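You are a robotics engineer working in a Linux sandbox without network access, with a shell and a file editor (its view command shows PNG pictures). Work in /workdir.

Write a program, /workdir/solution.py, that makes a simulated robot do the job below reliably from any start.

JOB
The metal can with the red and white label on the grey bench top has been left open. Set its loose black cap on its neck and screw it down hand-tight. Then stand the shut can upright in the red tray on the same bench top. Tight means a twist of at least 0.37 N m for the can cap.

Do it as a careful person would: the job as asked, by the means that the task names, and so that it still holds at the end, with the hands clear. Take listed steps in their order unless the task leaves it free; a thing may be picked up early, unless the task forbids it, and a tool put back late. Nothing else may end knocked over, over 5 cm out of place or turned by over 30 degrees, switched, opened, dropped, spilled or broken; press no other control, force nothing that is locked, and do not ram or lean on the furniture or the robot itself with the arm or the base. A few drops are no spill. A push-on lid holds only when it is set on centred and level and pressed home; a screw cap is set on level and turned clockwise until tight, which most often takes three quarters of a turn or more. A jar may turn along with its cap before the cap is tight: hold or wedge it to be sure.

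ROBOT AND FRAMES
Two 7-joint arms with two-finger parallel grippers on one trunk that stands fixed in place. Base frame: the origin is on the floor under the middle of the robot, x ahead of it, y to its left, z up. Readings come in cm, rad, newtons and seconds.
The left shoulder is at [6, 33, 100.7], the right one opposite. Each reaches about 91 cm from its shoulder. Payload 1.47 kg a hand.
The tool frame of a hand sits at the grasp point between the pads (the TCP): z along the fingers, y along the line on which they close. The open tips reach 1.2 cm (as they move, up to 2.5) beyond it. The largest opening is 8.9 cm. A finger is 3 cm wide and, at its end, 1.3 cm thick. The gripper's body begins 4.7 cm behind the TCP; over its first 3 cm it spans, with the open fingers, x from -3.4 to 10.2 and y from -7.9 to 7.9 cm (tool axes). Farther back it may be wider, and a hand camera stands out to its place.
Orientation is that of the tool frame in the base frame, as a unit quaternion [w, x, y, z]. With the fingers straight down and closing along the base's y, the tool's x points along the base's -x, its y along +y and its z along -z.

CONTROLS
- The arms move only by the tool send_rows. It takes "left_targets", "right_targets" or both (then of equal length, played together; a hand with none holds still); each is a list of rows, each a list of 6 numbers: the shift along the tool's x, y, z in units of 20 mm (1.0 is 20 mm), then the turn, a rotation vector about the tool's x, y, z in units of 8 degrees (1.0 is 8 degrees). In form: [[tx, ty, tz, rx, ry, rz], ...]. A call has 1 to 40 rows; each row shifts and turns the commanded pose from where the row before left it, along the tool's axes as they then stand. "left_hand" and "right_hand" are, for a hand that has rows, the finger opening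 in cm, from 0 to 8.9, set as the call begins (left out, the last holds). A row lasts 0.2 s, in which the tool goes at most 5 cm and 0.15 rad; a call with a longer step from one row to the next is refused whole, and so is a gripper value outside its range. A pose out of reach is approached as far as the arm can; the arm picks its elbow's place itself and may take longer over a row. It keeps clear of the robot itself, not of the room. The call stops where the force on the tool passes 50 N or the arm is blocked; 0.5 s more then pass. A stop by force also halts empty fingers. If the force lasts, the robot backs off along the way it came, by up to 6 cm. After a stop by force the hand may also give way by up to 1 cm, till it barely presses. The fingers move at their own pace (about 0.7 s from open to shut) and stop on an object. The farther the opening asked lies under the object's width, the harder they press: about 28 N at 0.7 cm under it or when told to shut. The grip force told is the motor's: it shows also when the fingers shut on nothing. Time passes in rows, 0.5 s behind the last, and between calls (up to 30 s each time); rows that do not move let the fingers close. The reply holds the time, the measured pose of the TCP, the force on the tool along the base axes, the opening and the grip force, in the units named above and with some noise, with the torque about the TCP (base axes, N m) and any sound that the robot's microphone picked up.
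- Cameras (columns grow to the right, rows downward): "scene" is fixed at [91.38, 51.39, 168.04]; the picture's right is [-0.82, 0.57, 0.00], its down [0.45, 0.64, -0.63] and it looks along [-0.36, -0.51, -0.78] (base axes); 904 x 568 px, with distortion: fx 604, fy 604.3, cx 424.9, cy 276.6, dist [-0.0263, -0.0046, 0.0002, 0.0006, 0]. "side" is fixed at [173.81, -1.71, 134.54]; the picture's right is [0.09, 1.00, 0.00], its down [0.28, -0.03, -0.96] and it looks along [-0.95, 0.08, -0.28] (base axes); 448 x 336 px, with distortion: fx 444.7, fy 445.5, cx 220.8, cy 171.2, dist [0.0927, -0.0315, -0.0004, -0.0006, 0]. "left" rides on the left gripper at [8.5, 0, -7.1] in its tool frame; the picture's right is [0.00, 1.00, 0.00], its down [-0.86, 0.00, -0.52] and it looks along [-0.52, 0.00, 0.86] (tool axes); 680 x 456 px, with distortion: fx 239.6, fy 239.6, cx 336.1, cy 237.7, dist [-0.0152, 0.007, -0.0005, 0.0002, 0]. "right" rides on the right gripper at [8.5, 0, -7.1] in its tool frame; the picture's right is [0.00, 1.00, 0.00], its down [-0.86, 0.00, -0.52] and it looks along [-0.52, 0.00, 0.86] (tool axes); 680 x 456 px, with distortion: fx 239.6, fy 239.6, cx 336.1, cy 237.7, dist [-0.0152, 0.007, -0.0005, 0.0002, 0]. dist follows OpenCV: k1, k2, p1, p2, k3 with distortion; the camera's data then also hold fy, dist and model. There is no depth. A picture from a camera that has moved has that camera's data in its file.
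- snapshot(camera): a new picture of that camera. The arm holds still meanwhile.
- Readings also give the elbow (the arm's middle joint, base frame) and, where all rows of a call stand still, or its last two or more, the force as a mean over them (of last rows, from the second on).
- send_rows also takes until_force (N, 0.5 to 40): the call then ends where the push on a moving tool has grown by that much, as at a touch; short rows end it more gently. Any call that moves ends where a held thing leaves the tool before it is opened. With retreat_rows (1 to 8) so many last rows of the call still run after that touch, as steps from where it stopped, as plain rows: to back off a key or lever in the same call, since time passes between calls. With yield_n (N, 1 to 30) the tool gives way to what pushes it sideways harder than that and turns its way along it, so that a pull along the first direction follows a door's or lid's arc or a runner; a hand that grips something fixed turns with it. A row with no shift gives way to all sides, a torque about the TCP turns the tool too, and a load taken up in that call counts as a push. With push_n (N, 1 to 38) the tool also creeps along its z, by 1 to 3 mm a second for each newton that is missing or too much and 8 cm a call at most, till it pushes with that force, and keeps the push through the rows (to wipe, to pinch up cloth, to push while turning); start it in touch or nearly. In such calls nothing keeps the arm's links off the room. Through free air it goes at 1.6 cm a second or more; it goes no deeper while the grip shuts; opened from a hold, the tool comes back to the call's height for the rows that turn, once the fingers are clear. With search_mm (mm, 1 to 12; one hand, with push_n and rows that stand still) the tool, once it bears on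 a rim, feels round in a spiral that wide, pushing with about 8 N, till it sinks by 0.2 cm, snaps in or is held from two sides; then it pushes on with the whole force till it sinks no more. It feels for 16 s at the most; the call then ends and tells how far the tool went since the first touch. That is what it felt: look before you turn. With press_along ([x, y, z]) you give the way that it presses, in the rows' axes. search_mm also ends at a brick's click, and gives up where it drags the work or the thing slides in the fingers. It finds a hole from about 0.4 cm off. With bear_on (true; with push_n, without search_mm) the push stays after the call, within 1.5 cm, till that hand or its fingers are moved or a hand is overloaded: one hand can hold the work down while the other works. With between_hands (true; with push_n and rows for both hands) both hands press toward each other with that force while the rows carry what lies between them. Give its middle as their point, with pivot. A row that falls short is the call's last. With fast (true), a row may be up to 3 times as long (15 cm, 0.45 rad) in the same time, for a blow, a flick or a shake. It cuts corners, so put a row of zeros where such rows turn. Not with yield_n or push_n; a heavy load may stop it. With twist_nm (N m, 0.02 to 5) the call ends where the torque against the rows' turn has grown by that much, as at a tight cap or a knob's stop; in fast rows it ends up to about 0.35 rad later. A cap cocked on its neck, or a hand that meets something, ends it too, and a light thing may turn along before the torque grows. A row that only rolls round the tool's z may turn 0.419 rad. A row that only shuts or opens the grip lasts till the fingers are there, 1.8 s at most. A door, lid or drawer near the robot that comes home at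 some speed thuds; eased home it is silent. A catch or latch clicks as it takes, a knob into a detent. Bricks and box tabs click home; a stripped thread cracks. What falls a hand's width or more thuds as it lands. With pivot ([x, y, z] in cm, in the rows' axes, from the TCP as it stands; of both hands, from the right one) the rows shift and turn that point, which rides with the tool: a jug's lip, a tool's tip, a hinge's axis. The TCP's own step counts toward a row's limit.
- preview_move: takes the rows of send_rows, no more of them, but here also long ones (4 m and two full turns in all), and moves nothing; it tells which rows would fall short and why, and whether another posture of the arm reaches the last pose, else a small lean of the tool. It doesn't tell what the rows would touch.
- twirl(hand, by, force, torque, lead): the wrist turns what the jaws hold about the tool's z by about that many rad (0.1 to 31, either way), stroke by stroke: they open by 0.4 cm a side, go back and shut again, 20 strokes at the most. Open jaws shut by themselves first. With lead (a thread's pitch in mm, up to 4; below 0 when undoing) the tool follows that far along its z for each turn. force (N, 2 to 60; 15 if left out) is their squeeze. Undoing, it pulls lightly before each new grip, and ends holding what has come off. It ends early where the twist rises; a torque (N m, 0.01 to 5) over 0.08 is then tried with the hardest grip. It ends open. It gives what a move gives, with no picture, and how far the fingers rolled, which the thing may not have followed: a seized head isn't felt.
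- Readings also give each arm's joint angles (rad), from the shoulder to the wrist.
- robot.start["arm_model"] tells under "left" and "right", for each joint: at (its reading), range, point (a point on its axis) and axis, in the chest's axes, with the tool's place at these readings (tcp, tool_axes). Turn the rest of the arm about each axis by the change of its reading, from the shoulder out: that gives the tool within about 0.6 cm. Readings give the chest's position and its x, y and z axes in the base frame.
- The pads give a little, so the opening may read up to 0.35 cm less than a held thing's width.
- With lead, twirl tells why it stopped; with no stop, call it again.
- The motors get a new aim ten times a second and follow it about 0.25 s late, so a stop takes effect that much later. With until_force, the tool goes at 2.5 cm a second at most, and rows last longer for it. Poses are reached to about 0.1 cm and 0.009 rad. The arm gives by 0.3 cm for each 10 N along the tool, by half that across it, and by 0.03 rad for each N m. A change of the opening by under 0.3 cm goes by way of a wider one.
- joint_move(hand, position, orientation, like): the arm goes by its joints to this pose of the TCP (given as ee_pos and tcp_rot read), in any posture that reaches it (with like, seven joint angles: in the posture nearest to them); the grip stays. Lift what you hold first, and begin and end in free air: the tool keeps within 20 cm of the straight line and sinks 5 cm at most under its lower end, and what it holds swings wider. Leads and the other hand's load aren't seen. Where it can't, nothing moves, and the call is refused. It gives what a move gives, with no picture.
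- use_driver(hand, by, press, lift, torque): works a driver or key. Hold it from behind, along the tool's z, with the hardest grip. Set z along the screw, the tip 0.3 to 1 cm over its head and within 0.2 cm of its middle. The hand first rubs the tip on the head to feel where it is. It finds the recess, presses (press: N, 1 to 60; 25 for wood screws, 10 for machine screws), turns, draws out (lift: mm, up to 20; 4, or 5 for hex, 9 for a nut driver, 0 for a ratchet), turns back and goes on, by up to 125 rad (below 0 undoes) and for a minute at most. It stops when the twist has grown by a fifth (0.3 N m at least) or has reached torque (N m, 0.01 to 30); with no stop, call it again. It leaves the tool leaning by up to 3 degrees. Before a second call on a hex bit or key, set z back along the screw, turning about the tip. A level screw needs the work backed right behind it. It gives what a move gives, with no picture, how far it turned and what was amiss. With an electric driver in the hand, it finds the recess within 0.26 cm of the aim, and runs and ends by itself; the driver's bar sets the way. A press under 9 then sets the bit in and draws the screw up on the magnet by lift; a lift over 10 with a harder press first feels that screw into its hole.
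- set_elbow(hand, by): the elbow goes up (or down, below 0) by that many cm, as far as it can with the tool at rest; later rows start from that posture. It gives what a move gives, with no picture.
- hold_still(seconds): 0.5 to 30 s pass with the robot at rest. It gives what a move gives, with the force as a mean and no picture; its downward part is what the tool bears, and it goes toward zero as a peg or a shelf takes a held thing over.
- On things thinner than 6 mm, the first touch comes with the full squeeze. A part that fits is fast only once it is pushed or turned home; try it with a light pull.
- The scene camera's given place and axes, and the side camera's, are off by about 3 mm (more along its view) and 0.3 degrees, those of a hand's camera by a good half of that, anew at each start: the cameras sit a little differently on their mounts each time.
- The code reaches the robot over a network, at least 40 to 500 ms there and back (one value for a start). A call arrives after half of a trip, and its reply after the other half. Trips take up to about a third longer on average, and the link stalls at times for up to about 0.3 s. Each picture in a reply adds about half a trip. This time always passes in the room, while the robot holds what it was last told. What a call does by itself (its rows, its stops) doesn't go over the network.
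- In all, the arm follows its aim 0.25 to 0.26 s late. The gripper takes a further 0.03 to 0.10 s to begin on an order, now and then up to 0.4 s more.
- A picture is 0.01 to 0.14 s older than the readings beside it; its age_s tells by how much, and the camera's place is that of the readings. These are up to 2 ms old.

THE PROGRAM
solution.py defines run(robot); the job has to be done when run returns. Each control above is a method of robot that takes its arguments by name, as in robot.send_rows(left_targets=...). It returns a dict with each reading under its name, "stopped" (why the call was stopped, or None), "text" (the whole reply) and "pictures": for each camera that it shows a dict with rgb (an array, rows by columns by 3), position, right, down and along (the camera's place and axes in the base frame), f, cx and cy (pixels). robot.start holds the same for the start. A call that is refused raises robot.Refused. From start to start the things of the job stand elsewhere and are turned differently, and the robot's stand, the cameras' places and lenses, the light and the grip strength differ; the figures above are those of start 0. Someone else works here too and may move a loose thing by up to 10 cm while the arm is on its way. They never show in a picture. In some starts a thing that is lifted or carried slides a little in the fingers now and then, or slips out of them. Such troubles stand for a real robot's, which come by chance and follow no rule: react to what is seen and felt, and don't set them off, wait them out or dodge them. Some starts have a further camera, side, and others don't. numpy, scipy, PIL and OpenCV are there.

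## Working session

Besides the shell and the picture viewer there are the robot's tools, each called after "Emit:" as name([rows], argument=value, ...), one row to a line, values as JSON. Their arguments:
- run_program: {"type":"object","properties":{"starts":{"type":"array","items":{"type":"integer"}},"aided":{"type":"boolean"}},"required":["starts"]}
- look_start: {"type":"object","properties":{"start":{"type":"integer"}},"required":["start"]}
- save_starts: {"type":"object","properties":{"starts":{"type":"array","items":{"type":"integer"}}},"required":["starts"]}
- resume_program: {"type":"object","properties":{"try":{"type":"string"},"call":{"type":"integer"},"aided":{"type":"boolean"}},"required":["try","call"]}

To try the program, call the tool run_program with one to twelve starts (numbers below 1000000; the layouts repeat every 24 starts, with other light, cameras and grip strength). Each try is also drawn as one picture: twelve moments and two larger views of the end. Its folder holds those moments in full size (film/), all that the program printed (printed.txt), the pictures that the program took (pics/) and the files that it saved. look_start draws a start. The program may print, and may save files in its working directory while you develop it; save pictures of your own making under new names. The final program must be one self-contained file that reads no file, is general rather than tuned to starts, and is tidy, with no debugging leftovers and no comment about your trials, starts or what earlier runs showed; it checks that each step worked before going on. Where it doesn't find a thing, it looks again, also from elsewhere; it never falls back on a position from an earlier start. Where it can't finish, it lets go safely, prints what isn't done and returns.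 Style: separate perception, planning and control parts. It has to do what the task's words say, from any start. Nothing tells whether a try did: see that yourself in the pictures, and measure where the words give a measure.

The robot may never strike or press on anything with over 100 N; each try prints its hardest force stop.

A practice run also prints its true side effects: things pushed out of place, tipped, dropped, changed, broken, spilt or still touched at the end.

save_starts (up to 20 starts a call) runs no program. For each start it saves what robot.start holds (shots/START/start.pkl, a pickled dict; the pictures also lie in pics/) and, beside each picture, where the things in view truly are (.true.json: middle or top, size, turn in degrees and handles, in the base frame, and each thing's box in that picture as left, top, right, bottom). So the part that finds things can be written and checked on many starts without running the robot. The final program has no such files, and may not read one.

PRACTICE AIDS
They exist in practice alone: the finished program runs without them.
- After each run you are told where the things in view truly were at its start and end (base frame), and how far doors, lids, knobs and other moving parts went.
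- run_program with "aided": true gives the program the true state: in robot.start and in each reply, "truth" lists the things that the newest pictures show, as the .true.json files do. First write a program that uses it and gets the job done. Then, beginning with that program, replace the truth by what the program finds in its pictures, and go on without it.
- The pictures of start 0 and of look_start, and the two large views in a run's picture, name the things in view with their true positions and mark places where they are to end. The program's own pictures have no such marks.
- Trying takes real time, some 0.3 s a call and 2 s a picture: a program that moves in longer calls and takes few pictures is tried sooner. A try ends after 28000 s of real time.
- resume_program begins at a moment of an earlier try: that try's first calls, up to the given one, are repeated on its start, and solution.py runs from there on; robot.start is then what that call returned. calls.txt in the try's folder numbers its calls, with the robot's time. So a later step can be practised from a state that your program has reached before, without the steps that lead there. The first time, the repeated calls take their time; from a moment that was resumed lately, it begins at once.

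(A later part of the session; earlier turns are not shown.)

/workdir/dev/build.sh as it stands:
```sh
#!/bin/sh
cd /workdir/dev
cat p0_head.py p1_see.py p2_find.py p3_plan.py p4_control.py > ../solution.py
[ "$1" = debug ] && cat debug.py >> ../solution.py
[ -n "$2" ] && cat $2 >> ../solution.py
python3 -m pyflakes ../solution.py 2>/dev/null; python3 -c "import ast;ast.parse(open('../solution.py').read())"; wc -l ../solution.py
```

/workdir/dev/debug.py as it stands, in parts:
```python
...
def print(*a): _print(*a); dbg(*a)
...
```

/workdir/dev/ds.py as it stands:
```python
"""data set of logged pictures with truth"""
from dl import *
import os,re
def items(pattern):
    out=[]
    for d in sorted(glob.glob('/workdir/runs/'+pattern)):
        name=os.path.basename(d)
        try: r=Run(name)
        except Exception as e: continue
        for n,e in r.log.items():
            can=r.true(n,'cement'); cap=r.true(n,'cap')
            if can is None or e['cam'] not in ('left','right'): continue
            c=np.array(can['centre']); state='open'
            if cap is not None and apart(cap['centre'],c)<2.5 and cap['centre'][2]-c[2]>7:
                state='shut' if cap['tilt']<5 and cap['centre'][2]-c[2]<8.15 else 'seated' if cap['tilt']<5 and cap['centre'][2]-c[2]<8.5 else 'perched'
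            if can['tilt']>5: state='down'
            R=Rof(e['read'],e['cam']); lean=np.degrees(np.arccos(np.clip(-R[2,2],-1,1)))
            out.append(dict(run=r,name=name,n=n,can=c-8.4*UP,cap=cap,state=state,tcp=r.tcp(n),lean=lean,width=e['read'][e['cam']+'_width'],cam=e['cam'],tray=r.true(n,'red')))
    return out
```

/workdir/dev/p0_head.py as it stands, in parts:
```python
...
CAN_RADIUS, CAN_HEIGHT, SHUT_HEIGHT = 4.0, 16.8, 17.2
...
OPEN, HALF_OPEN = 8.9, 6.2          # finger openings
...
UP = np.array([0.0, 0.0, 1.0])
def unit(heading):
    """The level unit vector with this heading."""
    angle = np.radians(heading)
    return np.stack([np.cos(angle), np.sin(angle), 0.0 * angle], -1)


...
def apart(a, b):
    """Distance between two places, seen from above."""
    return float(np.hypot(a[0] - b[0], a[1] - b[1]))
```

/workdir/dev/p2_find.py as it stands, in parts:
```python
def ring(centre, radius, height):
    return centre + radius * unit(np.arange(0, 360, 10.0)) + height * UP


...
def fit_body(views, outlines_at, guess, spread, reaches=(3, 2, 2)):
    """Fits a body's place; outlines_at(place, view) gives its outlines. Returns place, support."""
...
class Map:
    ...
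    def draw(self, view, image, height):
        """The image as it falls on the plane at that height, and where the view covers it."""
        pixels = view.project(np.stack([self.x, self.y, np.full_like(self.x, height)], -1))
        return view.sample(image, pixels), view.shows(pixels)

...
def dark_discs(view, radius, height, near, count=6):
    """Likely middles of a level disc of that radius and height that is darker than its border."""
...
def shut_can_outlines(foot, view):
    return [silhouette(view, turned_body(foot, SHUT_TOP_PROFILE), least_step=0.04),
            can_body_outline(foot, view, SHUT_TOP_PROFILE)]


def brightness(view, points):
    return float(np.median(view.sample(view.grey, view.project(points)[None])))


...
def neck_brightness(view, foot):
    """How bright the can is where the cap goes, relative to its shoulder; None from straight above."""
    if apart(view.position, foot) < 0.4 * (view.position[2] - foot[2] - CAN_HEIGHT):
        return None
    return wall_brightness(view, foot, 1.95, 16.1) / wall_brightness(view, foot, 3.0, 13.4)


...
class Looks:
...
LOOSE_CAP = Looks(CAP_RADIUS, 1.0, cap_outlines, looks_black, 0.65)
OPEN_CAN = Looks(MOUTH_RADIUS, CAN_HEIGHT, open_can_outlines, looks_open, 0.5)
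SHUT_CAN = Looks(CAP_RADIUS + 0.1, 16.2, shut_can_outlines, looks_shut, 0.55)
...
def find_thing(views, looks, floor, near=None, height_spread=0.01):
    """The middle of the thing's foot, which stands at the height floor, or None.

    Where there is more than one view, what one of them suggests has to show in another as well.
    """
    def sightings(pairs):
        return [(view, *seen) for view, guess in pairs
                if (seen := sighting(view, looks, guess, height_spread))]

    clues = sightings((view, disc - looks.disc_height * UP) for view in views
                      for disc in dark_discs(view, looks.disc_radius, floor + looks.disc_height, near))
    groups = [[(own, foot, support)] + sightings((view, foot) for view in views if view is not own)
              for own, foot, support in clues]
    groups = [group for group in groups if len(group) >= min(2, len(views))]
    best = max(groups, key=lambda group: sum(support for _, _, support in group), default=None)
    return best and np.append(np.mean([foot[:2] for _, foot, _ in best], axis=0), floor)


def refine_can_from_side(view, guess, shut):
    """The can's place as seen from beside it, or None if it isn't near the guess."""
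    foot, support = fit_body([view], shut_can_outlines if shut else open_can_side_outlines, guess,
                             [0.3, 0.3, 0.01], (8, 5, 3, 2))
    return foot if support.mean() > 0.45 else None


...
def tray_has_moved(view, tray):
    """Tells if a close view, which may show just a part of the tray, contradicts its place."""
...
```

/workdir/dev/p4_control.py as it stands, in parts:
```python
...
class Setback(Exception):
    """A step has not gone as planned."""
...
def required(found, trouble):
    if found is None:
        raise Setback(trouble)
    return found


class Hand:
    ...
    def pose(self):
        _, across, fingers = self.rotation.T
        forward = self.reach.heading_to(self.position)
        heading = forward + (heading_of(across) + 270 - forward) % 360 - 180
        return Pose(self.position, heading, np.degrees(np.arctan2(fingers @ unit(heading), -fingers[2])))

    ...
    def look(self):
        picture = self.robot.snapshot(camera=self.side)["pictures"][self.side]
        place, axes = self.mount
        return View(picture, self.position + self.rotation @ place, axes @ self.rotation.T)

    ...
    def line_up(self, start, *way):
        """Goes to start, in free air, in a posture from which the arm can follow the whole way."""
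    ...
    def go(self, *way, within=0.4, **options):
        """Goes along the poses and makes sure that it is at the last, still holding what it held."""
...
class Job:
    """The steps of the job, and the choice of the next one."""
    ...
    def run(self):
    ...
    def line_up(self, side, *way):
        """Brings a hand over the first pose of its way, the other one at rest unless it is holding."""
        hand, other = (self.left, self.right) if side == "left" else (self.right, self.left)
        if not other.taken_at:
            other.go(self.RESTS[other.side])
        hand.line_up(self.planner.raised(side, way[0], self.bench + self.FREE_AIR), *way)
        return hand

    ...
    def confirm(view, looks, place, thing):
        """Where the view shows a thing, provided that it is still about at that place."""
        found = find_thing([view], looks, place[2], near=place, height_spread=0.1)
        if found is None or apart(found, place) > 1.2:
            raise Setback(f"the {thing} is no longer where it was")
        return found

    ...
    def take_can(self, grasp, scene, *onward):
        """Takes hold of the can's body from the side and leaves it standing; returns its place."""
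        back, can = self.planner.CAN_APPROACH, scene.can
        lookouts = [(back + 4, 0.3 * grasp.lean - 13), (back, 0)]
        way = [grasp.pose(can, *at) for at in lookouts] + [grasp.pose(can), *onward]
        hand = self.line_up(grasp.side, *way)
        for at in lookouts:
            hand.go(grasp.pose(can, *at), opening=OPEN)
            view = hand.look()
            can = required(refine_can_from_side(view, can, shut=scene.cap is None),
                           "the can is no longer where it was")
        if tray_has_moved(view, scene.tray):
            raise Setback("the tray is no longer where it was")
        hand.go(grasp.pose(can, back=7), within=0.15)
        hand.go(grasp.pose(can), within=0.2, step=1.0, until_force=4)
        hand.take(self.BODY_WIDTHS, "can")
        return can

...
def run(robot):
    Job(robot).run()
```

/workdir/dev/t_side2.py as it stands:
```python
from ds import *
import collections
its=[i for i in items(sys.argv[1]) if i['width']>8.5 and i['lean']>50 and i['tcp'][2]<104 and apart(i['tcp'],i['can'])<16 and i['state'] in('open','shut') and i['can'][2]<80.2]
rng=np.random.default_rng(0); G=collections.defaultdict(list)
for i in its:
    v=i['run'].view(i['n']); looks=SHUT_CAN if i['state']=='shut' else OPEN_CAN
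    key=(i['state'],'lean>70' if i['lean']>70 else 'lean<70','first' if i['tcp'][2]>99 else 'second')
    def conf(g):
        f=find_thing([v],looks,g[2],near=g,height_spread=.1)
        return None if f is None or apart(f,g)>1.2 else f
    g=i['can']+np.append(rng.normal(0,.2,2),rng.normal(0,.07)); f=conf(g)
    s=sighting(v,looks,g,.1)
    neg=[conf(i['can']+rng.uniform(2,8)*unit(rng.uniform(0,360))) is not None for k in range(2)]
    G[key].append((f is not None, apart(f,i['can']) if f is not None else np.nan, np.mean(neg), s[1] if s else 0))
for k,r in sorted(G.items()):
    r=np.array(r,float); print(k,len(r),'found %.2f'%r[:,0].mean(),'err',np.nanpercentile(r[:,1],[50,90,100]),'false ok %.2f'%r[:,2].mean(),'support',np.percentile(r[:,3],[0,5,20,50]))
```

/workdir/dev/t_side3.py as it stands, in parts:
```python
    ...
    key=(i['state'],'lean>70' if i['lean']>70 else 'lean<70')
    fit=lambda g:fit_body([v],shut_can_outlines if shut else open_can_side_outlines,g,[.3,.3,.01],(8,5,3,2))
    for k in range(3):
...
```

```bash
cd /workdir/dev && export OMP_NUM_THREADS=1 OPENBLAS_NUM_THREADS=1 && sed -e "s/i\['can'\]\[2\]<80.2/i['can'][2]>=80.2/" t_side2.py > /tmp/t2.py && cp /tmp/t2.py t_side4.py && python3 t_side4.py '0[23][3789]*' 2>&1 | grep -v Warn;  python3 t_side2.py '02[79]*' 2>&1 | grep -v Warn
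python3 - <<'EOF'
s=open('p4_control.py').read()
old=s[s.index("        back, can = self.planner.CAN_APPROACH, scene.can\n"):s.index("        if tray_has_moved(view, scene.tray):")]
new='''        back, can, shut = self.planner.CAN_APPROACH, scene.can, scene.cap is None
        lookout = grasp.pose(can, back + 4, up=0.3 * grasp.lean - 13)
        hand = self.line_up(grasp.side, lookout, grasp.pose(can, back), grasp.pose(can), *onward)
        hand.go(lookout, opening=OPEN)
        can = self.confirm(hand.look(), SHUT_CAN if shut else OPEN_CAN, can, "can")
        hand.go(grasp.pose(can, back))
        view = hand.look()
        can = required(refine_can_from_side(view, can, shut), "the can is no longer where it was")
'''
open('p4_control.py','w').write(s.replace(old,new))
s=open('p2_find.py').read()
old="    return foot if support.mean() > 0.45 else None\n"
assert s.count(old)==1
open('p2_find.py','w').write(s.replace(old,old.replace('0.45','0.55')))
EOF
./build.sh debug; grep -n -A22 "def take_can" p4_control.py
```

```text
('shut', 'lean<70', 'first') 9 found 1.00 err [0.26 0.34 0.42] false ok 0.00 support [0.74 0.79 0.86 0.87]
('shut', 'lean<70', 'second') 9 found 1.00 err [0.14 0.25 0.28] false ok 0.00 support [0.87 0.87 0.92 0.96]
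('open', 'lean<70', 'first') 24 found 1.00 err [0.06 0.13 0.16] false ok 0.00 support [0.74 0.74 0.77 0.83]
('open', 'lean<70', 'second') 24 found 1.00 err [0.06 0.13 0.15] false ok 0.00 support [0.77 0.78 0.81 0.83]
('open', 'lean>70', 'first') 25 found 1.00 err [0.12 0.21 0.22] false ok 0.00 support [0.59 0.69 0.75 0.81]
('open', 'lean>70', 'second') 25 found 0.16 err [0.1  0.31 0.39] false ok 0.04 support [0. 0. 0. 0.]
('shut', 'lean<70', 'first') 50 found 1.00 err [0.21 0.3  0.38] false ok 0.00 support [0.78 0.78 0.8  0.87]
('shut', 'lean<70', 'second') 50 found 1.00 err [0.15 0.22 0.29] false ok 0.00 support [0.82 0.84 0.89 0.92]
1420 ../solution.py
318:    def take_can(self, grasp, scene, *onward):
319-        """Takes hold of the can's body from the side and leaves it standing; returns its place."""
320-        back, can, shut = self.planner.CAN_APPROACH, scene.can, scene.cap is None
321-        lookout = grasp.pose(can, back + 4, up=0.3 * grasp.lean - 13)
322-        hand = self.line_up(grasp.side, lookout, grasp.pose(can, back), grasp.pose(can), *onward)
323-        hand.go(lookout, opening=OPEN)
324-        can = self.confirm(hand.look(), SHUT_CAN if shut else OPEN_CAN, can, "can")
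325-        hand.go(grasp.pose(can, back))
326-        view = hand.look()
327-        can = required(refine_can_from_side(view, can, shut), "the can is no longer where it was")
328-        if tray_has_moved(view, scene.tray):
329-            raise Setback("the tray is no longer where it was")
330-        hand.go(grasp.pose(can, back=7), within=0.15)
331-        hand.go(grasp.pose(can), within=0.2, step=1.0, until_force=4)
332-        hand.take(self.BODY_WIDTHS, "can")
333-        return can
334-
335-    def move_can(self, scene, goal):
336-        grasp = required(self.planner.carry_grasp(scene, goal), "the can cannot be grasped")
337-        hand, lift = self.hands[grasp.side], self.planner.carry_height(scene, goal)
338-        over_goal = grasp.pose(goal, up=lift)
339-        can = self.take_can(grasp, scene, grasp.pose(scene.can, up=lift), over_goal, grasp.pose(goal))
340-        self.set_down = False
```

```bash
cd /workdir/dev && cat > exp18.py <<'EOF'

def experiment(spy):
    job=Job(spy); rng=np.random.default_rng(int(abs(spy.start['left_ee_pos'][0]*100)))
    survey,screw=job.survey,job.screw_cap; n=[0,0]
    def fake_survey():
        sc=survey(); n[0]+=1
        if n[0] in (1,3):
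            what=['can','cap'][int(rng.integers(2))] if n[0]==3 and sc.cap is not None else 'can'
            off=rng.uniform(2,5)*unit(rng.uniform(0,360)); print('fake move',what,off)
            sc=replace(sc,**{what:getattr(sc,what)+off})
        return sc
    def fake_screw(can):
        n[1]+=1
        if n[1]==1: raise Setback('fake: not screwed')
        screw(can)
    job.survey,job.screw_cap=fake_survey,fake_screw; job.run()
EOF
./build.sh debug exp18.py
```

```text
1436 ../solution.py
```

Emit:
run_program(starts=[345,346,347,348,349,350], aided=true)

```text
start 345: the program ran to its end; ended at 291 s after 145 calls; force stops 0; side effects: none; picture: runs/036_start345/film.png
truly, at the start (base frame, cm): empty cement can middle [82.6, -13.9, 88.4], turned 92.0 degrees; red parts tray middle [73.5, 30.3, 84.2], turned -21.0 degrees
truly, at the end (base frame, cm): empty cement can middle [66.2, -7.0, 88.4], turned 89.0 degrees; red parts tray middle [73.5, 30.3, 84.2], turned -21.0 degrees
truly, parts that move: left out button slides from 0 (shut) to 4 (open) mm: -0 at the start, -0 to -0 on the way, -0 at the end
fake move can [3.93 0.79 0.  ]
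Setback: the can is no longer where it was
fake move can [-0.51  2.79  0.  ]
Setback: the can is no longer where it was
Setback: fake: not screwed
Setback: the can is no longer where it was
Setback: the can is no longer where it was
Not done: the cap is not screwed tight and the can is not in the tray.

start 346: the program ran to its end; ended at 474 s after 233 calls; force stops 0; side effects: none; picture: runs/036_start346/film.png
truly, at the start (base frame, cm): empty cement can middle [73.4, -10.2, 88.4], turned -84.0 degrees; red parts tray middle [70.0, 6.5, 84.2], turned 8.0 degrees
truly, at the end (base frame, cm): empty cement can middle [70.0, 6.3, 88.8], turned -76.0 degrees; red parts tray middle [70.0, 6.5, 84.2], turned 8.0 degrees; can cap middle [70.0, 6.3, 96.8], turned 18.0 degrees
truly, parts that move: left out button slides from 0 (shut) to 4 (open) mm: -0 at the start, -0 to -0 on the way, -0 at the end; left in button slides from 0 (shut) to 4 (open) mm: -0 at the start, -0 to -0 on the way, -0 at the end; right out button slides from 0 (shut) to 4 (open) mm: -0 at the start, -0 to -0 on the way, -0 at the end; right in button slides from 0 (shut) to 4 (open) mm: -0 at the start, -0 to -0 on the way, -0 at the end
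fake move can [-0.4   2.69  0.  ]
fake move can [3.82 0.73 0.  ]
Setback: the can is no longer where it was
Setback: fake: not screwed
Setback: the can is no longer where it was
The cap is tightened to 0.65 N m.
Done: the can is shut tight and stands in the tray.

start 347: the program ran to its end; ended at 340 s after 166 calls; force stops 0; side effects: none; picture: runs/036_start347/film.png
truly, at the start (base frame, cm): empty cement can middle [70.3, -10.2, 88.4], turned 180.0 degrees; red parts tray middle [70.4, 23.0, 84.2], turned 70.0 degrees
truly, at the end (base frame, cm): empty cement can middle [67.6, -10.9, 88.4], turned 180.0 degrees; red parts tray middle [70.4, 23.0, 84.2], turned 70.0 degrees
truly, parts that move: left out button slides from 0 (shut) to 4 (open) mm: -0 at the start, -0 to -0 on the way, -0 at the end
fake move can [-4.06 -0.23  0.  ]
Setback: the can is no longer where it was
fake move can [-3.14  2.45  0.  ]
Setback: the can is no longer where it was
Setback: fake: not screwed
Setback: the can is no longer where it was
Setback: the can is no longer where it was
Not done: the cap is not screwed tight and the can is not in the tray.

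start 348: the program ran to its end; ended at 366 s after 197 calls; force stops 0; side effects: none; picture: runs/036_start348/film.png
truly, at the start (base frame, cm): empty cement can middle [83.6, -0.6, 88.4], turned 136.0 degrees; red parts tray middle [71.0, 47.4, 84.2], turned -54.0 degrees
truly, at the end (base frame, cm): empty cement can middle [68.0, -12.1, 88.4], turned 137.0 degrees; red parts tray middle [71.0, 47.4, 84.2], turned -54.0 degrees
truly, parts that move: left out button slides from 0 (shut) to 4 (open) mm: -0 at the start, -0 to -0 on the way, -0 at the end
fake move can [ 1.36 -2.    0.  ]
Setback: the can is no longer where it was
fake move can [-3.52  0.09  0.  ]
Setback: the can is no longer where it was
Setback: fake: not screwed
Setback: the can is no longer where it was
Setback: the can is no longer where it was
Setback: the can is no longer where it was
Not done: the cap is not screwed tight and the can is not in the tray.

start 349: the program ran to its end; ended at 373 s after 207 calls; force stops 0; side effects: none; picture: runs/036_start349/film.png
truly, at the start (base frame, cm): empty cement can middle [66.8, 3.0, 88.4], turned 38.0 degrees; red parts tray middle [72.8, 29.7, 84.2], turned 80.0 degrees
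truly, at the end (base frame, cm): empty cement can middle [65.0, -4.0, 88.4], turned 38.0 degrees; red parts tray middle [72.8, 29.7, 84.2], turned 80.0 degrees
truly, parts that move: left out button slides from 0 (shut) to 4 (open) mm: -0 at the start, -0 to -0 on the way, -0 at the end
fake move can [2.06 1.42 0.  ]
Setback: the can is no longer where it was
fake move cap [-1.53  3.39  0.  ]
Setback: fake: not screwed
Setback: the can is no longer where it was
Setback: the can is no longer where it was
Setback: the can is no longer where it was
Not done: the cap is not screwed tight and the can is not in the tray.

start 350: the program ran to its end; ended at 356 s after 186 calls; force stops 0; side effects: none; picture: runs/036_start350/film.png
truly, at the start (base frame, cm): empty cement can middle [79.8, 9.1, 88.4], turned 151.0 degrees; red parts tray middle [67.0, 30.9, 84.2], turned -78.0 degrees
truly, at the end (base frame, cm): empty cement can middle [62.8, -1.0, 88.4], turned 151.0 degrees; red parts tray middle [67.0, 30.9, 84.2], turned -78.0 degrees
truly, parts that move: left out button slides from 0 (shut) to 4 (open) mm: -0 at the start, -0 to -0 on the way, -0 at the end
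fake move can [-2.02 -2.62  0.  ]
Setback: the can is no longer where it was
fake move cap [0.44 3.16 0.  ]
Setback: the cap is no longer where it was
Setback: fake: not screwed
Setback: the can is no longer where it was
Setback: the can is no longer where it was
Setback: the can is no longer where it was
Not done: the cap is not screwed tight and the can is not in the tray.
```

```bash
cd /workdir/dev && export OMP_NUM_THREADS=1 OPENBLAS_NUM_THREADS=1 && for s in 345 346 349 350; do echo == $s; sed -n '/fake: not/,$p' ../runs/036_start$s/log.txt | grep -A7 "== take_can" | grep "snap\|find_thing\|refine\|Setback" | cut -c1-150;  sed -n '/fake: not/,$p' ../runs/036_start$s/log.txt | grep -B3 "^Setback: the can" | cut -c1-120; done; cat > /tmp/v.py <<'EOF'
import sys; sys.path.insert(0,'/workdir/dev')
from ds import *
its=[i for i in items('036*') if i['state'] in('seated','shut','perched') and i['lean']>70 and i['width']>8.5]
ims=[]
for i in its:
    v=i['run'].view(i['n']); c=i['can']
    foot,s=fit_body([v],shut_can_outlines,c,[1,1,.1],(8,3,2))
    print(i['name'],i['n'],i['state'],i['tcp'],foot-c,s,neck_brightness(v,foot),[np.round(d-c,1) for d in dark_discs(v,2.2,c[2]+16.2,c)[:3]], find_thing([v],SHUT_CAN,c[2],near=c,height_spread=.1))
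    if len(ims)<6: ims.append(draw(v,shut_can_outlines(c,v),(c+11*UP,125),scale=2,reach=5))
cv2.imwrite('/tmp/side.png',np.vstack([np.hstack(ims[:3]),np.hstack(ims[3:6])]))
EOF
python3 /tmp/v.py
```

```text
== 345
  #116 snap left
      find_thing -> None (0.1s)
Setback: the can is no longer where it was
  #131 snap left
      find_thing -> None (0.1s)
Setback: the can is no longer where it was
  #115 [242] l send_ 4 {'left_hand': 8.9} p=[ 53.73  -1.15 100.57] F=[0. 1. 1.] Tz=-0.04 w=8.89 q=[-1.3 -1.   1.8  2.5  
  #116 snap left
      find_thing -> None (0.1s)
Setback: the can is no longer where it was
--
  #130 [274] l send_ 4 {'left_hand': 8.9} p=[ 53.67  -1.01 100.55] F=[ 0. -0. -0.] Tz=0.02 w=8.89 q=[-1.3 -1.   1.8  2.5
  #131 snap left
      find_thing -> None (0.1s)
Setback: the can is no longer where it was
== 346
  #125 snap left
      find_thing -> None (0.1s)
Setback: the can is no longer where it was
  #140 snap left
      find_thing -> [ 63.97 -14.85  80.  ] (0.1s)
  #178 snap right
      find_thing -> [ 64.28 -14.73  80.  ] (0.1s)
  #202 snap right
      find_thing -> [70.38 -9.38 80.  ] (0.1s)
  #124 [268] l send_ 4 {'left_hand': 8.9} p=[ 50.13 -13.97 100.67] F=[1. 0. 0.] Tz=0.03 w=8.88 q=[-0.9 -1.3  1.6  2.1 -0
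  #125 snap left
      find_thing -> None (0.1s)
Setback: the can is no longer where it was
== 349
  #123 snap left
      find_thing -> [64.89 -4.19 79.98] (0.1s)
  #150 snap left
      find_thing -> [64.85 -4.12 79.98] (0.2s)
  #177 snap left
      find_thing -> [65.   -4.08 79.98] (0.1s)
  #130 [247] r send_ 4  p=[ 62.51 -12.22 102.29] F=[-0. -0. -0.] Tz=0.01 w=8.88 q=[-0.4  1.1  1.7  1.2 -1.1  1.8 -0.4] e
  #131 snap right
      find_thing -> None (0.1s)
Setback: the can is no longer where it was
--
  #157 [299] r send_ 4  p=[ 62.52 -12.61 102.37] F=[-0. -0. -1.] Tz=0.0 w=8.88 q=[-0.4  1.1  1.7  1.2 -1.1  1.8 -0.4] ez
  #158 snap right
      find_thing -> None (0.1s)
Setback: the can is no longer where it was
--
  #184 [350] r send_ 4  p=[ 62.67 -12.39 102.33] F=[ 0. -0.  0.] Tz=-0.03 w=8.88 q=[-0.4  1.1  1.7  1.2 -1.2  1.9 -0.4] 
  #185 snap right
      find_thing -> None (0.1s)
Setback: the can is no longer where it was
== 350
  #138 snap left
      find_thing -> None (0.1s)
Setback: the can is no longer where it was
  #153 snap left
      find_thing -> [63.19 -1.08 80.  ] (0.1s)
  #170 snap left
      find_thing -> None (0.1s)
Setback: the can is no longer where it was
  #137 [277] l send_ 4 {'left_hand': 8.9} p=[ 50.22   4.89 100.61] F=[ 0.  0. -1.] Tz=0.02 w=8.9 q=[-1.2 -0.9  1.7  2.7 
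  #138 snap left
      find_thing -> None (0.1s)
Setback: the can is no longer where it was
--
  #154 [309] l send_ 5  p=[54.23  3.39 88.35] F=[-0.  1.  0.] Tz=0.03 w=8.9 q=[-1.6 -1.3  2.1  2.4  0.3 -1.3  1. ] ez=10
  #155 snap left
      refine_can_from_side -> None (0.0s)
Setback: the can is no longer where it was
--
  #169 [342] l send_ 4 {'left_hand': 8.9} p=[ 50.58   4.82 100.63] F=[-1. -0. -0.] Tz=0.01 w=8.9 q=[-1.3 -0.9  1.7  2.7 
  #170 snap left
      find_thing -> None (0.1s)
Setback: the can is no longer where it was
036_start345 116 seated [ 53.73  -1.15 100.57] [-0.12  0.12  0.34] [[0.9 0.8]] 0.200101986840629 [array([-1.2,  0.6, 16.2]), array([ 2.1, -0.9, 16.2]), array([-4.8,  1.1, 16.2])] None
036_start345 131 seated [ 53.67  -1.01 100.55] [-0.07  0.08  0.32] [[0.95 0.88]] 0.20227639374880152 [array([-1.2,  0.6, 16.2]), array([ 2.1, -0.9, 16.2]), array([-4.8,  1.1, 16.2])] None
036_start346 125 seated [ 50.13 -13.97 100.67] [0.02 0.01 0.27] [[0.92 0.78]] 0.2129693890308132 [array([-1.3,  0.2, 16.2]), array([ 2.3, -0.2, 16.2]), array([ 4. , -1.5, 16.2])] None
036_start346 140 seated [ 50.39 -13.71 100.5 ] [-0.03  0.05  0.32] [[0.92 0.72]] 0.22414093653154413 [array([-1.2,  0.2, 16.2]), array([ 2.3, -0.2, 16.2]), array([-2. ,  1.6, 16.2])] None
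036_start346 142 seated [ 54.06 -14.09  88.36] [-0.06  0.03  0.16] [[0.83 0.79]] 0.24385544985583735 [array([-1.8,  0. , 16.2]), array([-3.7,  0.4, 16.2]), array([ 2.9, -3.2, 16.2])] None
036_start347 124 seated [ 55.08  -5.14 100.65] [-0.12  0.08  0.41] [[0.95 0.8 ]] 0.2002175000547789 [array([ 2.1, -1. , 16.2]), array([-1. ,  0.5, 16.2]), array([-4.8,  1. , 16.2])] None
036_start347 139 seated [ 55.03  -5.11 100.51] [-0.1   0.09  0.37] [[0.95 0.82]] 0.20220679956700865 [array([-1.2,  0.5, 16.2]), array([ 2.1, -1. , 16.2]), array([-4.8,  1.1, 16.2])] None
036_start347 141 seated [58.48 -6.71 88.2 ] [-0.08  0.11  0.19] [[0.87 0.83]] 0.17338201878606432 [array([-2.5,  1.7, 16.2]), array([ 1. ,  4.7, 16.2]), array([-4.5,  2.4, 16.2])] None
036_start348 150 seated [ 55.56  -6.44 100.59] [-0.05  0.11  0.32] [[0.77 0.76]] 0.2069658072794719 [array([-1.2,  0.5, 16.2]), array([ 2.2, -5. , 16.2]), array([-4.8,  1. , 16.2])] None
036_start348 166 seated [ 55.54  -6.61 100.49] [-0.1   0.11  0.31] [[0.82 0.9 ]] 0.20311691057750367 [array([-1.2,  0.5, 16.2]), array([ 2. , -5. , 16.2]), array([-4.8,  1. , 16.2])] None
036_start348 181 seated [ 55.46  -6.4  100.64] [-0.07  0.13  0.3 ] [[0.78 0.88]] 0.20740662147806035 [array([-1.2,  0.6, 16.2]), array([ 2.1, -5. , 16.2]), array([ 2.4, -1.9, 16.2])] None
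036_start349 123 seated [ 52.44   1.77 100.61] [-0.19  0.02  0.31] [[0.95 0.92]] 0.18930402111155484 [array([ 1.8, -0.9, 16.2]), array([-1.3,  0.5, 16.2]), array([-4.8,  1.1, 16.2])] [64.92 -4.2  80.  ]
036_start349 125 seated [55.89 -0.07 88.06] [-0.17  0.05  0.17] [[0.92 0.9 ]] 0.193489269471465 [array([-0.2,  4.7, 16.2]), array([-4.3,  2.1, 16.2]), array([ 3.9,  1.5, 16.2])] None
036_start349 150 seated [ 52.38   1.93 100.54] [-0.23  0.09  0.31] [[0.93 0.86]] 0.1998110888371075 [array([ 1.8, -0.9, 16.2]), array([-1.3,  0.6, 16.2]), array([-4.3,  1. , 16.2])] [64.84 -4.12 80.  ]
036_start349 152 seated [55.75 -0.1  88.25] [-0.12  0.05  0.15] [[0.9  0.85]] 0.1948360155522438 [array([-2.4,  1.5, 16.2]), array([ 1.8,  4.1, 16.2]), array([ 2.3,  0.3, 16.2])] None
036_start349 177 seated [ 52.43   1.88 100.52] [-0.17  0.02  0.31] [[0.93 0.88]] 0.19938427238495876 [array([ 2. , -0.9, 16.2]), array([-1.3,  0.5, 16.2]), array([-4.6,  1.1, 16.2])] None
036_start349 179 seated [56.04 -0.04 88.22] [-0.14  0.03  0.14] [[0.92 0.87]] 0.1907461596224697 [array([-2.5,  1.5, 16.2]), array([ 1.6,  4.1, 16.2]), array([ 2.2,  0.3, 16.2])] None
036_start350 138 seated [ 50.22   4.89 100.61] [0.13 0.05 0.3 ] [[0.92 0.74]] 0.20614367529240613 [array([-0.1,  0.2, 16.2]), array([ 2.3, -0.9, 16.2]), array([-4.6,  1.1, 16.2])] [62.94 -0.96 80.  ]
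036_start350 153 seated [ 50.61   4.68 100.63] [0.11 0.04 0.28] [[0.9  0.74]] 0.2041897578643157 [array([ 2.2, -0.9, 16.2]), array([-1. ,  0.5, 16.2]), array([-4.8,  1. , 16.2])] [63.18 -1.07 80.  ]
036_start350 155 seated [54.23  3.39 88.35] [0.03 0.09 0.22] [[0.87 0.83]] 0.19264484234859636 [array([-2.5,  1.2, 16.2]), array([-5. ,  2.9, 16.2]), array([-0.4,  0.3, 16.2])] [62.83 -0.9  80.  ]
036_start350 170 seated [ 50.58   4.82 100.63] [0.09 0.08 0.36] [[0.88 0.76]] 0.2111969255030923 [array([-0.9,  0.5, 16.2]), array([ 2.3, -1. , 16.2]), array([-4.8,  1. , 16.2])] None
```

View /tmp/side.png

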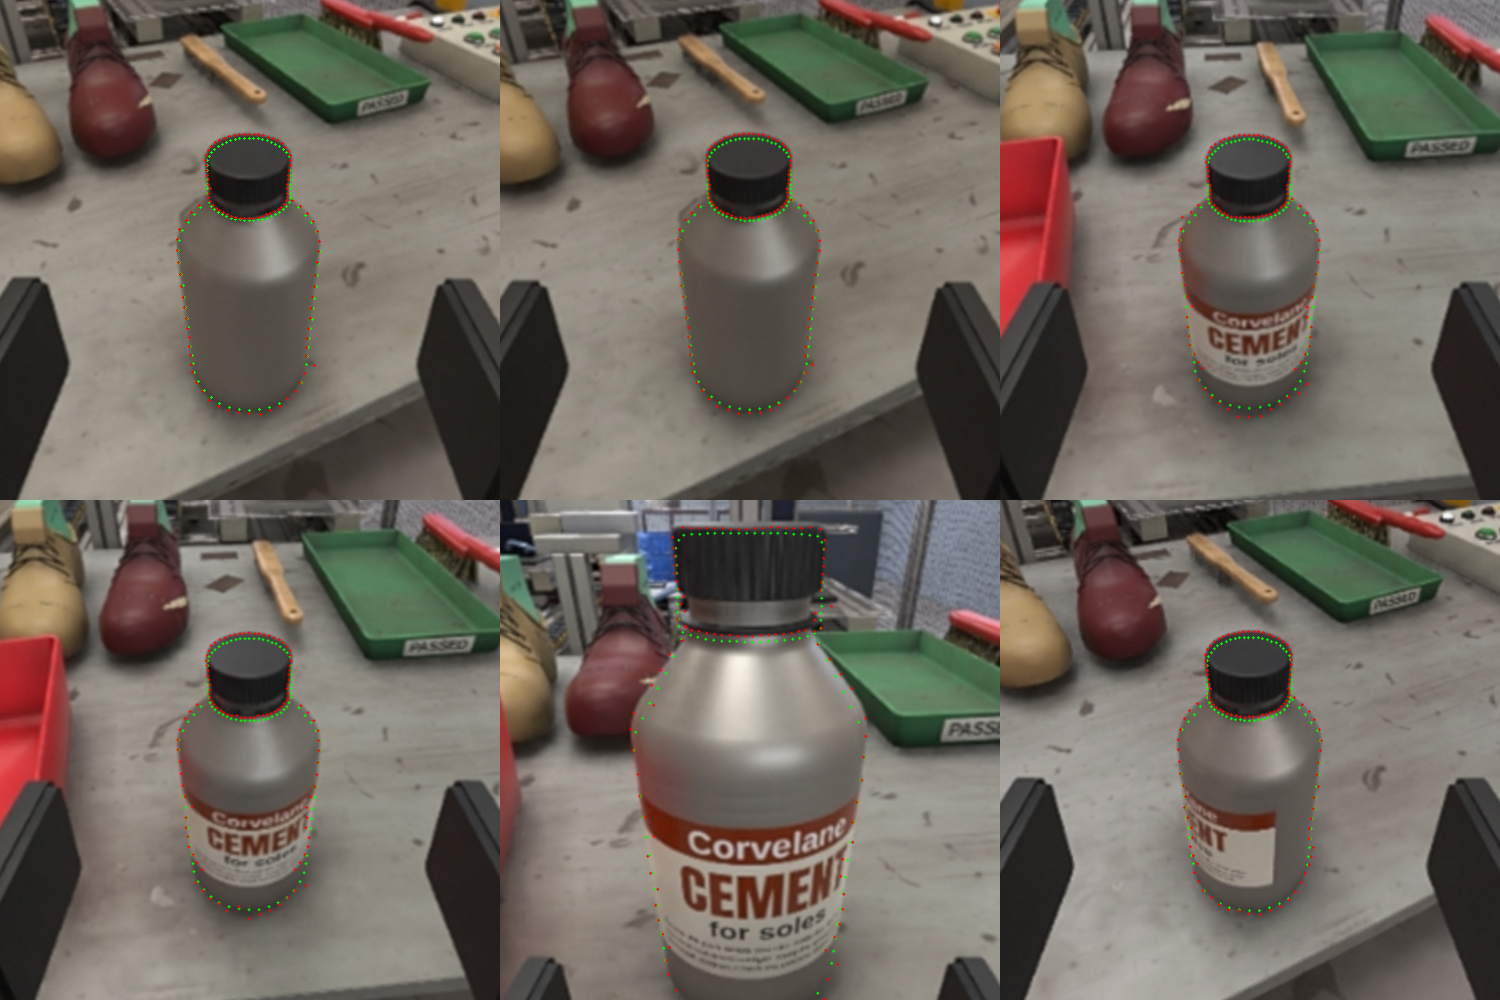

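```bash
cd /workdir/dev && export OMP_NUM_THREADS=1 OPENBLAS_NUM_THREADS=1 && cat > /tmp/v.py <<'EOF'
import sys; sys.path.insert(0,'/workdir/dev')
from ds import *
its=[i for i in items('036*') if i['state'] in('seated','shut','perched') and i['lean']<5 and i['width']>8.5]
ims=[]
for i in its:
    v=i['run'].view(i['n']); c=i['can']
    foot,s=fit_body([v],shut_can_outlines,c,[1,1,.1],(8,3,2))
    print(i['name'],i['n'],i['state'],i['tcp'],foot-c,s,neck_brightness(v,foot),[brightness(v, ring(foot, radius, CAN_HEIGHT)) for radius in (0.7, 1.72)],[np.round(d-c,1) for d in dark_discs(v,2.2,c[2]+16.2,c)[:3]], find_thing([v],SHUT_CAN,c[2],near=c,height_spread=.1))
    if len(ims)<4: ims.append(draw(v,shut_can_outlines(c,v),(c+16*UP,90),scale=2,reach=5))
cv2.imwrite('/tmp/side.png',np.hstack(ims))
rng=np.random.default_rng(0)
for i in [i for i in items('036*') if i['state'] in('seated','shut','perched') and i['lean']>70 and i['width']>8.5 and i['tcp'][2]<95]:
    v=i['run'].view(i['n']); c=i['can']; out=[]
    for hs in (.01,.03,.1):
        r=[fit_body([v],shut_can_outlines,c+np.append(rng.normal(0,.15,2),0),[.3,.3,hs],(8,5,3,2)) for k in range(6)]
        out.append('hs %.2f: sup %.2f err %.2f'%(hs,min(s.mean() for f,s in r),max(apart(f,c) for f,s in r)))
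    print(i['name'],i['n'],*out)
EOF
python3 /tmp/v.py
```

```text
036_start346 148 seated [ 61.8  -23.3  102.36] [-0.03 -0.02  0.48] [[1.   0.98]] None [66.19718933105469, 63.59328079223633] [array([-0.1, -0.3, 16.2]), array([-1.3, -1.6, 16.2]), array([-4.8, -1.5, 16.2])] [ 64.07 -14.82  80.  ]
036_start347 147 seated [ 65.54 -19.05 102.41] [-0.05  0.05  0.49] [[1.   0.97]] None [87.19053649902344, 84.31968688964844] [array([ 0.9, -0.1, 16.2]), array([-4.8, -1.6, 16.2]), array([-4.8,  1.6, 16.2])] None
036_start349 131 seated [ 62.51 -12.22 102.29] [-0.12  0.09  0.58] [[1.   0.97]] None [97.52777099609375, 94.44793701171875] [array([ 0.4, -0.7, 16.2]), array([-4.2, -0.6, 16.2]), array([ 4.4, -3.8, 16.2])] None
036_start349 158 seated [ 62.52 -12.61 102.37] [-0.07  0.03  0.51] [[1.   0.88]] None [92.46208953857422, 87.94651794433594] [array([ 0.9, -0.2, 16.2]), array([-5. , -1.2, 16.2]), array([ 4.4, -4. , 16.2])] None
036_start349 185 seated [ 62.67 -12.39 102.33] [-0.05  0.01  0.49] [[1.   0.97]] None [90.83889770507812, 86.54759216308594] [array([ 0.9, -0.1, 16.2]), array([-0.8, -1. , 16.2]), array([-4.9, -1. , 16.2])] None
036_start346 142 hs 0.01: sup 0.79 err 0.03 hs 0.03: sup 0.81 err 0.07 hs 0.10: sup 0.80 err 0.07
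036_start347 141 hs 0.01: sup 0.63 err 0.39 hs 0.03: sup 0.84 err 0.13 hs 0.10: sup 0.86 err 0.13
036_start349 125 hs 0.01: sup 0.71 err 0.04 hs 0.03: sup 0.89 err 0.18 hs 0.10: sup 0.89 err 0.18
036_start349 152 hs 0.01: sup 0.85 err 0.01 hs 0.03: sup 0.86 err 0.14 hs 0.10: sup 0.87 err 0.14
036_start349 179 hs 0.01: sup 0.81 err 0.06 hs 0.03: sup 0.88 err 0.15 hs 0.10: sup 0.88 err 0.15
036_start350 155 hs 0.01: sup 0.53 err 0.13 hs 0.03: sup 0.87 err 0.11 hs 0.10: sup 0.87 err 0.11
```

View /tmp/side.png

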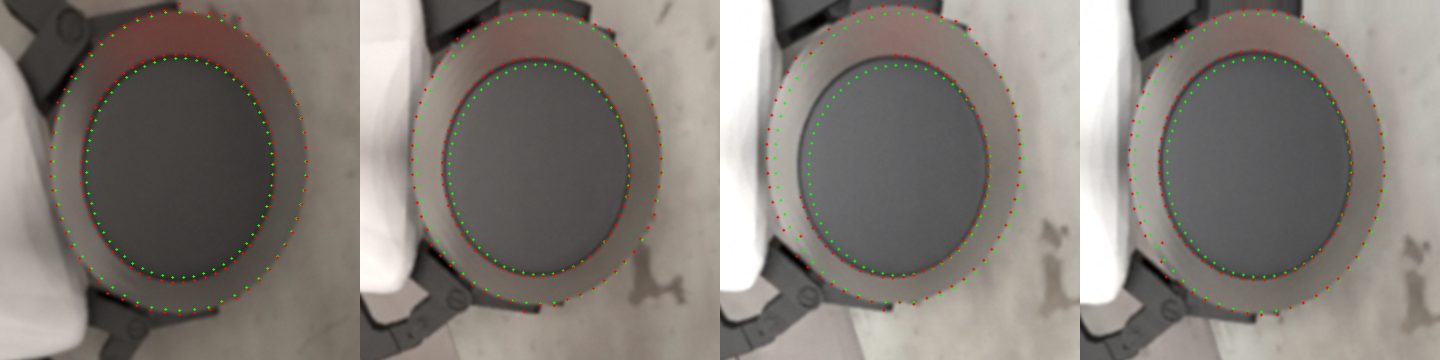

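```bash
cd /workdir/dev && export OMP_NUM_THREADS=1 OPENBLAS_NUM_THREADS=1 && python3 - <<'EOF'
s=open('p2_find.py').read()
old='''    clues = sightings((view, disc - looks.disc_height * UP) for view in views
                      for disc in dark_discs(view, looks.disc_radius, floor + looks.disc_height, near))
'''
new='''    def guesses(view):
        discs = dark_discs(view, looks.disc_radius, floor + looks.disc_height, near)
        return [np.append(place[:2], floor) for place in discs + ([] if near is None else [near])]

    clues = sightings((view, guess) for view in views for guess in guesses(view))
'''
assert old in s; s=s.replace(old,new)
old='''                             [0.3, 0.3, 0.01], (8, 5, 3, 2))
    return foot if support.mean() > 0.55 else None
'''
new='''                             [0.3, 0.3, 0.05], (8, 5, 3, 2))
    return np.append(foot[:2], guess[2]) if support.mean() > 0.55 else None
'''
assert old in s; s=s.replace(old,new)
open('p2_find.py','w').write(s)
EOF
sed -i 's/\[.3,.3,.01\]/[.3,.3,.05]/' t_side3.py; python3 t_side3.py '0[23][3579]*' 2>&1 | grep -v Warn; sed -i "s/in('open','shut') and/in('open','shut','seated') and/; s/looks=SHUT_CAN if i\['state'\]=='shut'/looks=SHUT_CAN if i['state']!='open'/" t_side2.py;  python3 t_side2.py '03[56]*' 2>&1 | grep -v Warn; cat t_close.py | head -40
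```

```text
('open', 'lean<70') 180 
  pos mean [0.68 0.68 0.77 0.86] min [0.5  0.63 0.69 0.78] err [0.05 0.09 0.34] lateral [0.03 0.07 0.15] 
  neg mean [0.3  0.43 0.46 0.5 ] min [0.23 0.36 0.4  0.45]
('open', 'lean>70') 183 
  pos mean [0.75 0.76 0.81 0.89] min [0.58 0.64 0.72 0.83] err [0.08 0.15 0.47] lateral [0.04 0.08 0.13] 
  neg mean [0.49 0.6  0.64 0.7 ] min [0.28 0.45 0.48 0.6 ]
('shut', 'lean<70') 396 
  pos mean [0.77 0.8  0.84 0.92] min [0.6  0.7  0.74 0.85] err [0.14 0.22 0.33] lateral [0.03 0.08 0.16] 
  neg mean [0.19 0.27 0.31 0.36] min [0.07 0.17 0.2  0.28]
('open', 'lean<70', 'first') 22 found 1.00 err [0.06 0.14 0.19] false ok 0.00 support [0.75 0.76 0.77 0.83]
('open', 'lean<70', 'second') 18 found 1.00 err [0.06 0.1  0.13] false ok 0.00 support [0.8  0.81 0.82 0.84]
('open', 'lean>70', 'first') 22 found 1.00 err [0.13 0.18 0.23] false ok 0.00 support [0.64 0.67 0.73 0.77]
('open', 'lean>70', 'second') 19 found 0.32 err [0.05 0.07 0.09] false ok 0.00 support [0. 0. 0. 0.]
('seated', 'lean<70', 'first') 1 found 1.00 err [0.06 0.06 0.06] false ok 0.00 support [0.96 0.96 0.96 0.96]
('seated', 'lean<70', 'second') 1 found 1.00 err [0.09 0.09 0.09] false ok 0.00 support [0.99 0.99 0.99 0.99]
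('seated', 'lean>70', 'first') 15 found 1.00 err [0.11 0.17 0.2 ] false ok 0.00 support [0.74 0.79 0.83 0.86]
('seated', 'lean>70', 'second') 6 found 1.00 err [0.13 0.16 0.18] false ok 0.00 support [0.81 0.83 0.87 0.87]
('shut', 'lean<70', 'first') 28 found 1.00 err [0.19 0.27 0.33] false ok 0.00 support [0.77 0.78 0.82 0.88]
('shut', 'lean<70', 'second') 28 found 1.00 err [0.14 0.2  0.31] false ok 0.00 support [0.83 0.87 0.89 0.91]
from ds import *
from multiprocessing import Pool
def work(name):
    out=[]
    for i in items(name):
        if i['lean']>3 or i['cam']!='right' or i['width']<5 or i['tcp'][2]>104 or i['cap'] is None: continue
        v=i['run'].view(i['n'])
        if i['width']>8: kind,L,t=('can',OPEN_CAN if i['state']=='open' else SHUT_CAN,i['can'])
        else: kind,L,t=('cap low' if i['tcp'][2]<92 else 'cap high',LOOSE_CAP,np.array(i['cap']['centre']))
        o=[]
        for hs in (0.01,0.1):
            for fl in (79.65,80,80.35):
                f=find_thing([v],L,fl,near=t,height_spread=hs); o.append(np.nan if f is None else apart(f,t))
        out.append((kind,o))
    return out
if __name__=='__main__':
    cv2.setNumThreads(1)
    names=[os.path.basename(d) for p in sys.argv[1:] for d in sorted(glob.glob('/workdir/runs/'+p))]
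    with Pool(2) as p: R=[r for o in p.imap(work,names) for r in o]
    for k in ('can','cap high','cap low'):
        A=np.array([o for kk,o in R if kk==k]); print(k,len(A),'miss',np.isnan(A).sum(0),'mean',np.nanmean(A,0),'max',np.nanmax(A,0))
```

```bash
cd /workdir/dev && export OMP_NUM_THREADS=1 OPENBLAS_NUM_THREADS=1 && sed -i 's/guess\[2\]) if support.mean() > 0.55/guess[2]) if support.mean() > 0.6/' p2_find.py && python3 t_close.py '033*' '035*' 2>&1 | grep -v Warn; cat > t_close2.py <<'EOF'
from ds import *
rng=np.random.default_rng(0); n=bad=0
for i in items('03[35]*'):
    if i['lean']>3 or i['cam']!='right' or i['width']<5 or i['tcp'][2]>104 or i['cap'] is None: continue
    v=i['run'].view(i['n'])
    L,t=(OPEN_CAN if i['state']=='open' else SHUT_CAN,i['can']) if i['width']>8 else (LOOSE_CAP,np.array([*i['cap']['centre'][:2],80]))
    for k in range(4):
        g=t+rng.uniform(1.6,8)*unit(rng.uniform(0,360)); f=find_thing([v],L,80,near=g,height_spread=.1); n+=1
        if f is not None and apart(f,g)<1.2: bad+=1; print(i['name'],i['n'],g-t,f-t)
print(n,bad)
EOF
python3 t_close2.py 2>&1 | grep -v Warn; ./build.sh debug exp18.py
```

```text
can 24 miss [0 0 0 0 0 0] mean [0.08 0.11 0.07 0.07 0.07 0.06] max [0.15 0.21 0.17 0.18 0.18 0.18]
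cap high 24 miss [0 0 0 0 0 0] mean [0.12 0.09 0.13 0.09 0.1  0.13] max [0.2  0.18 0.26 0.18 0.21 0.27]
cap low 24 miss [15  0  0  0  0  0] mean [0.15 0.04 0.16 0.09 0.09 0.1 ] max [0.22 0.08 0.25 0.15 0.16 0.16]
288 0
1439 ../solution.py
```

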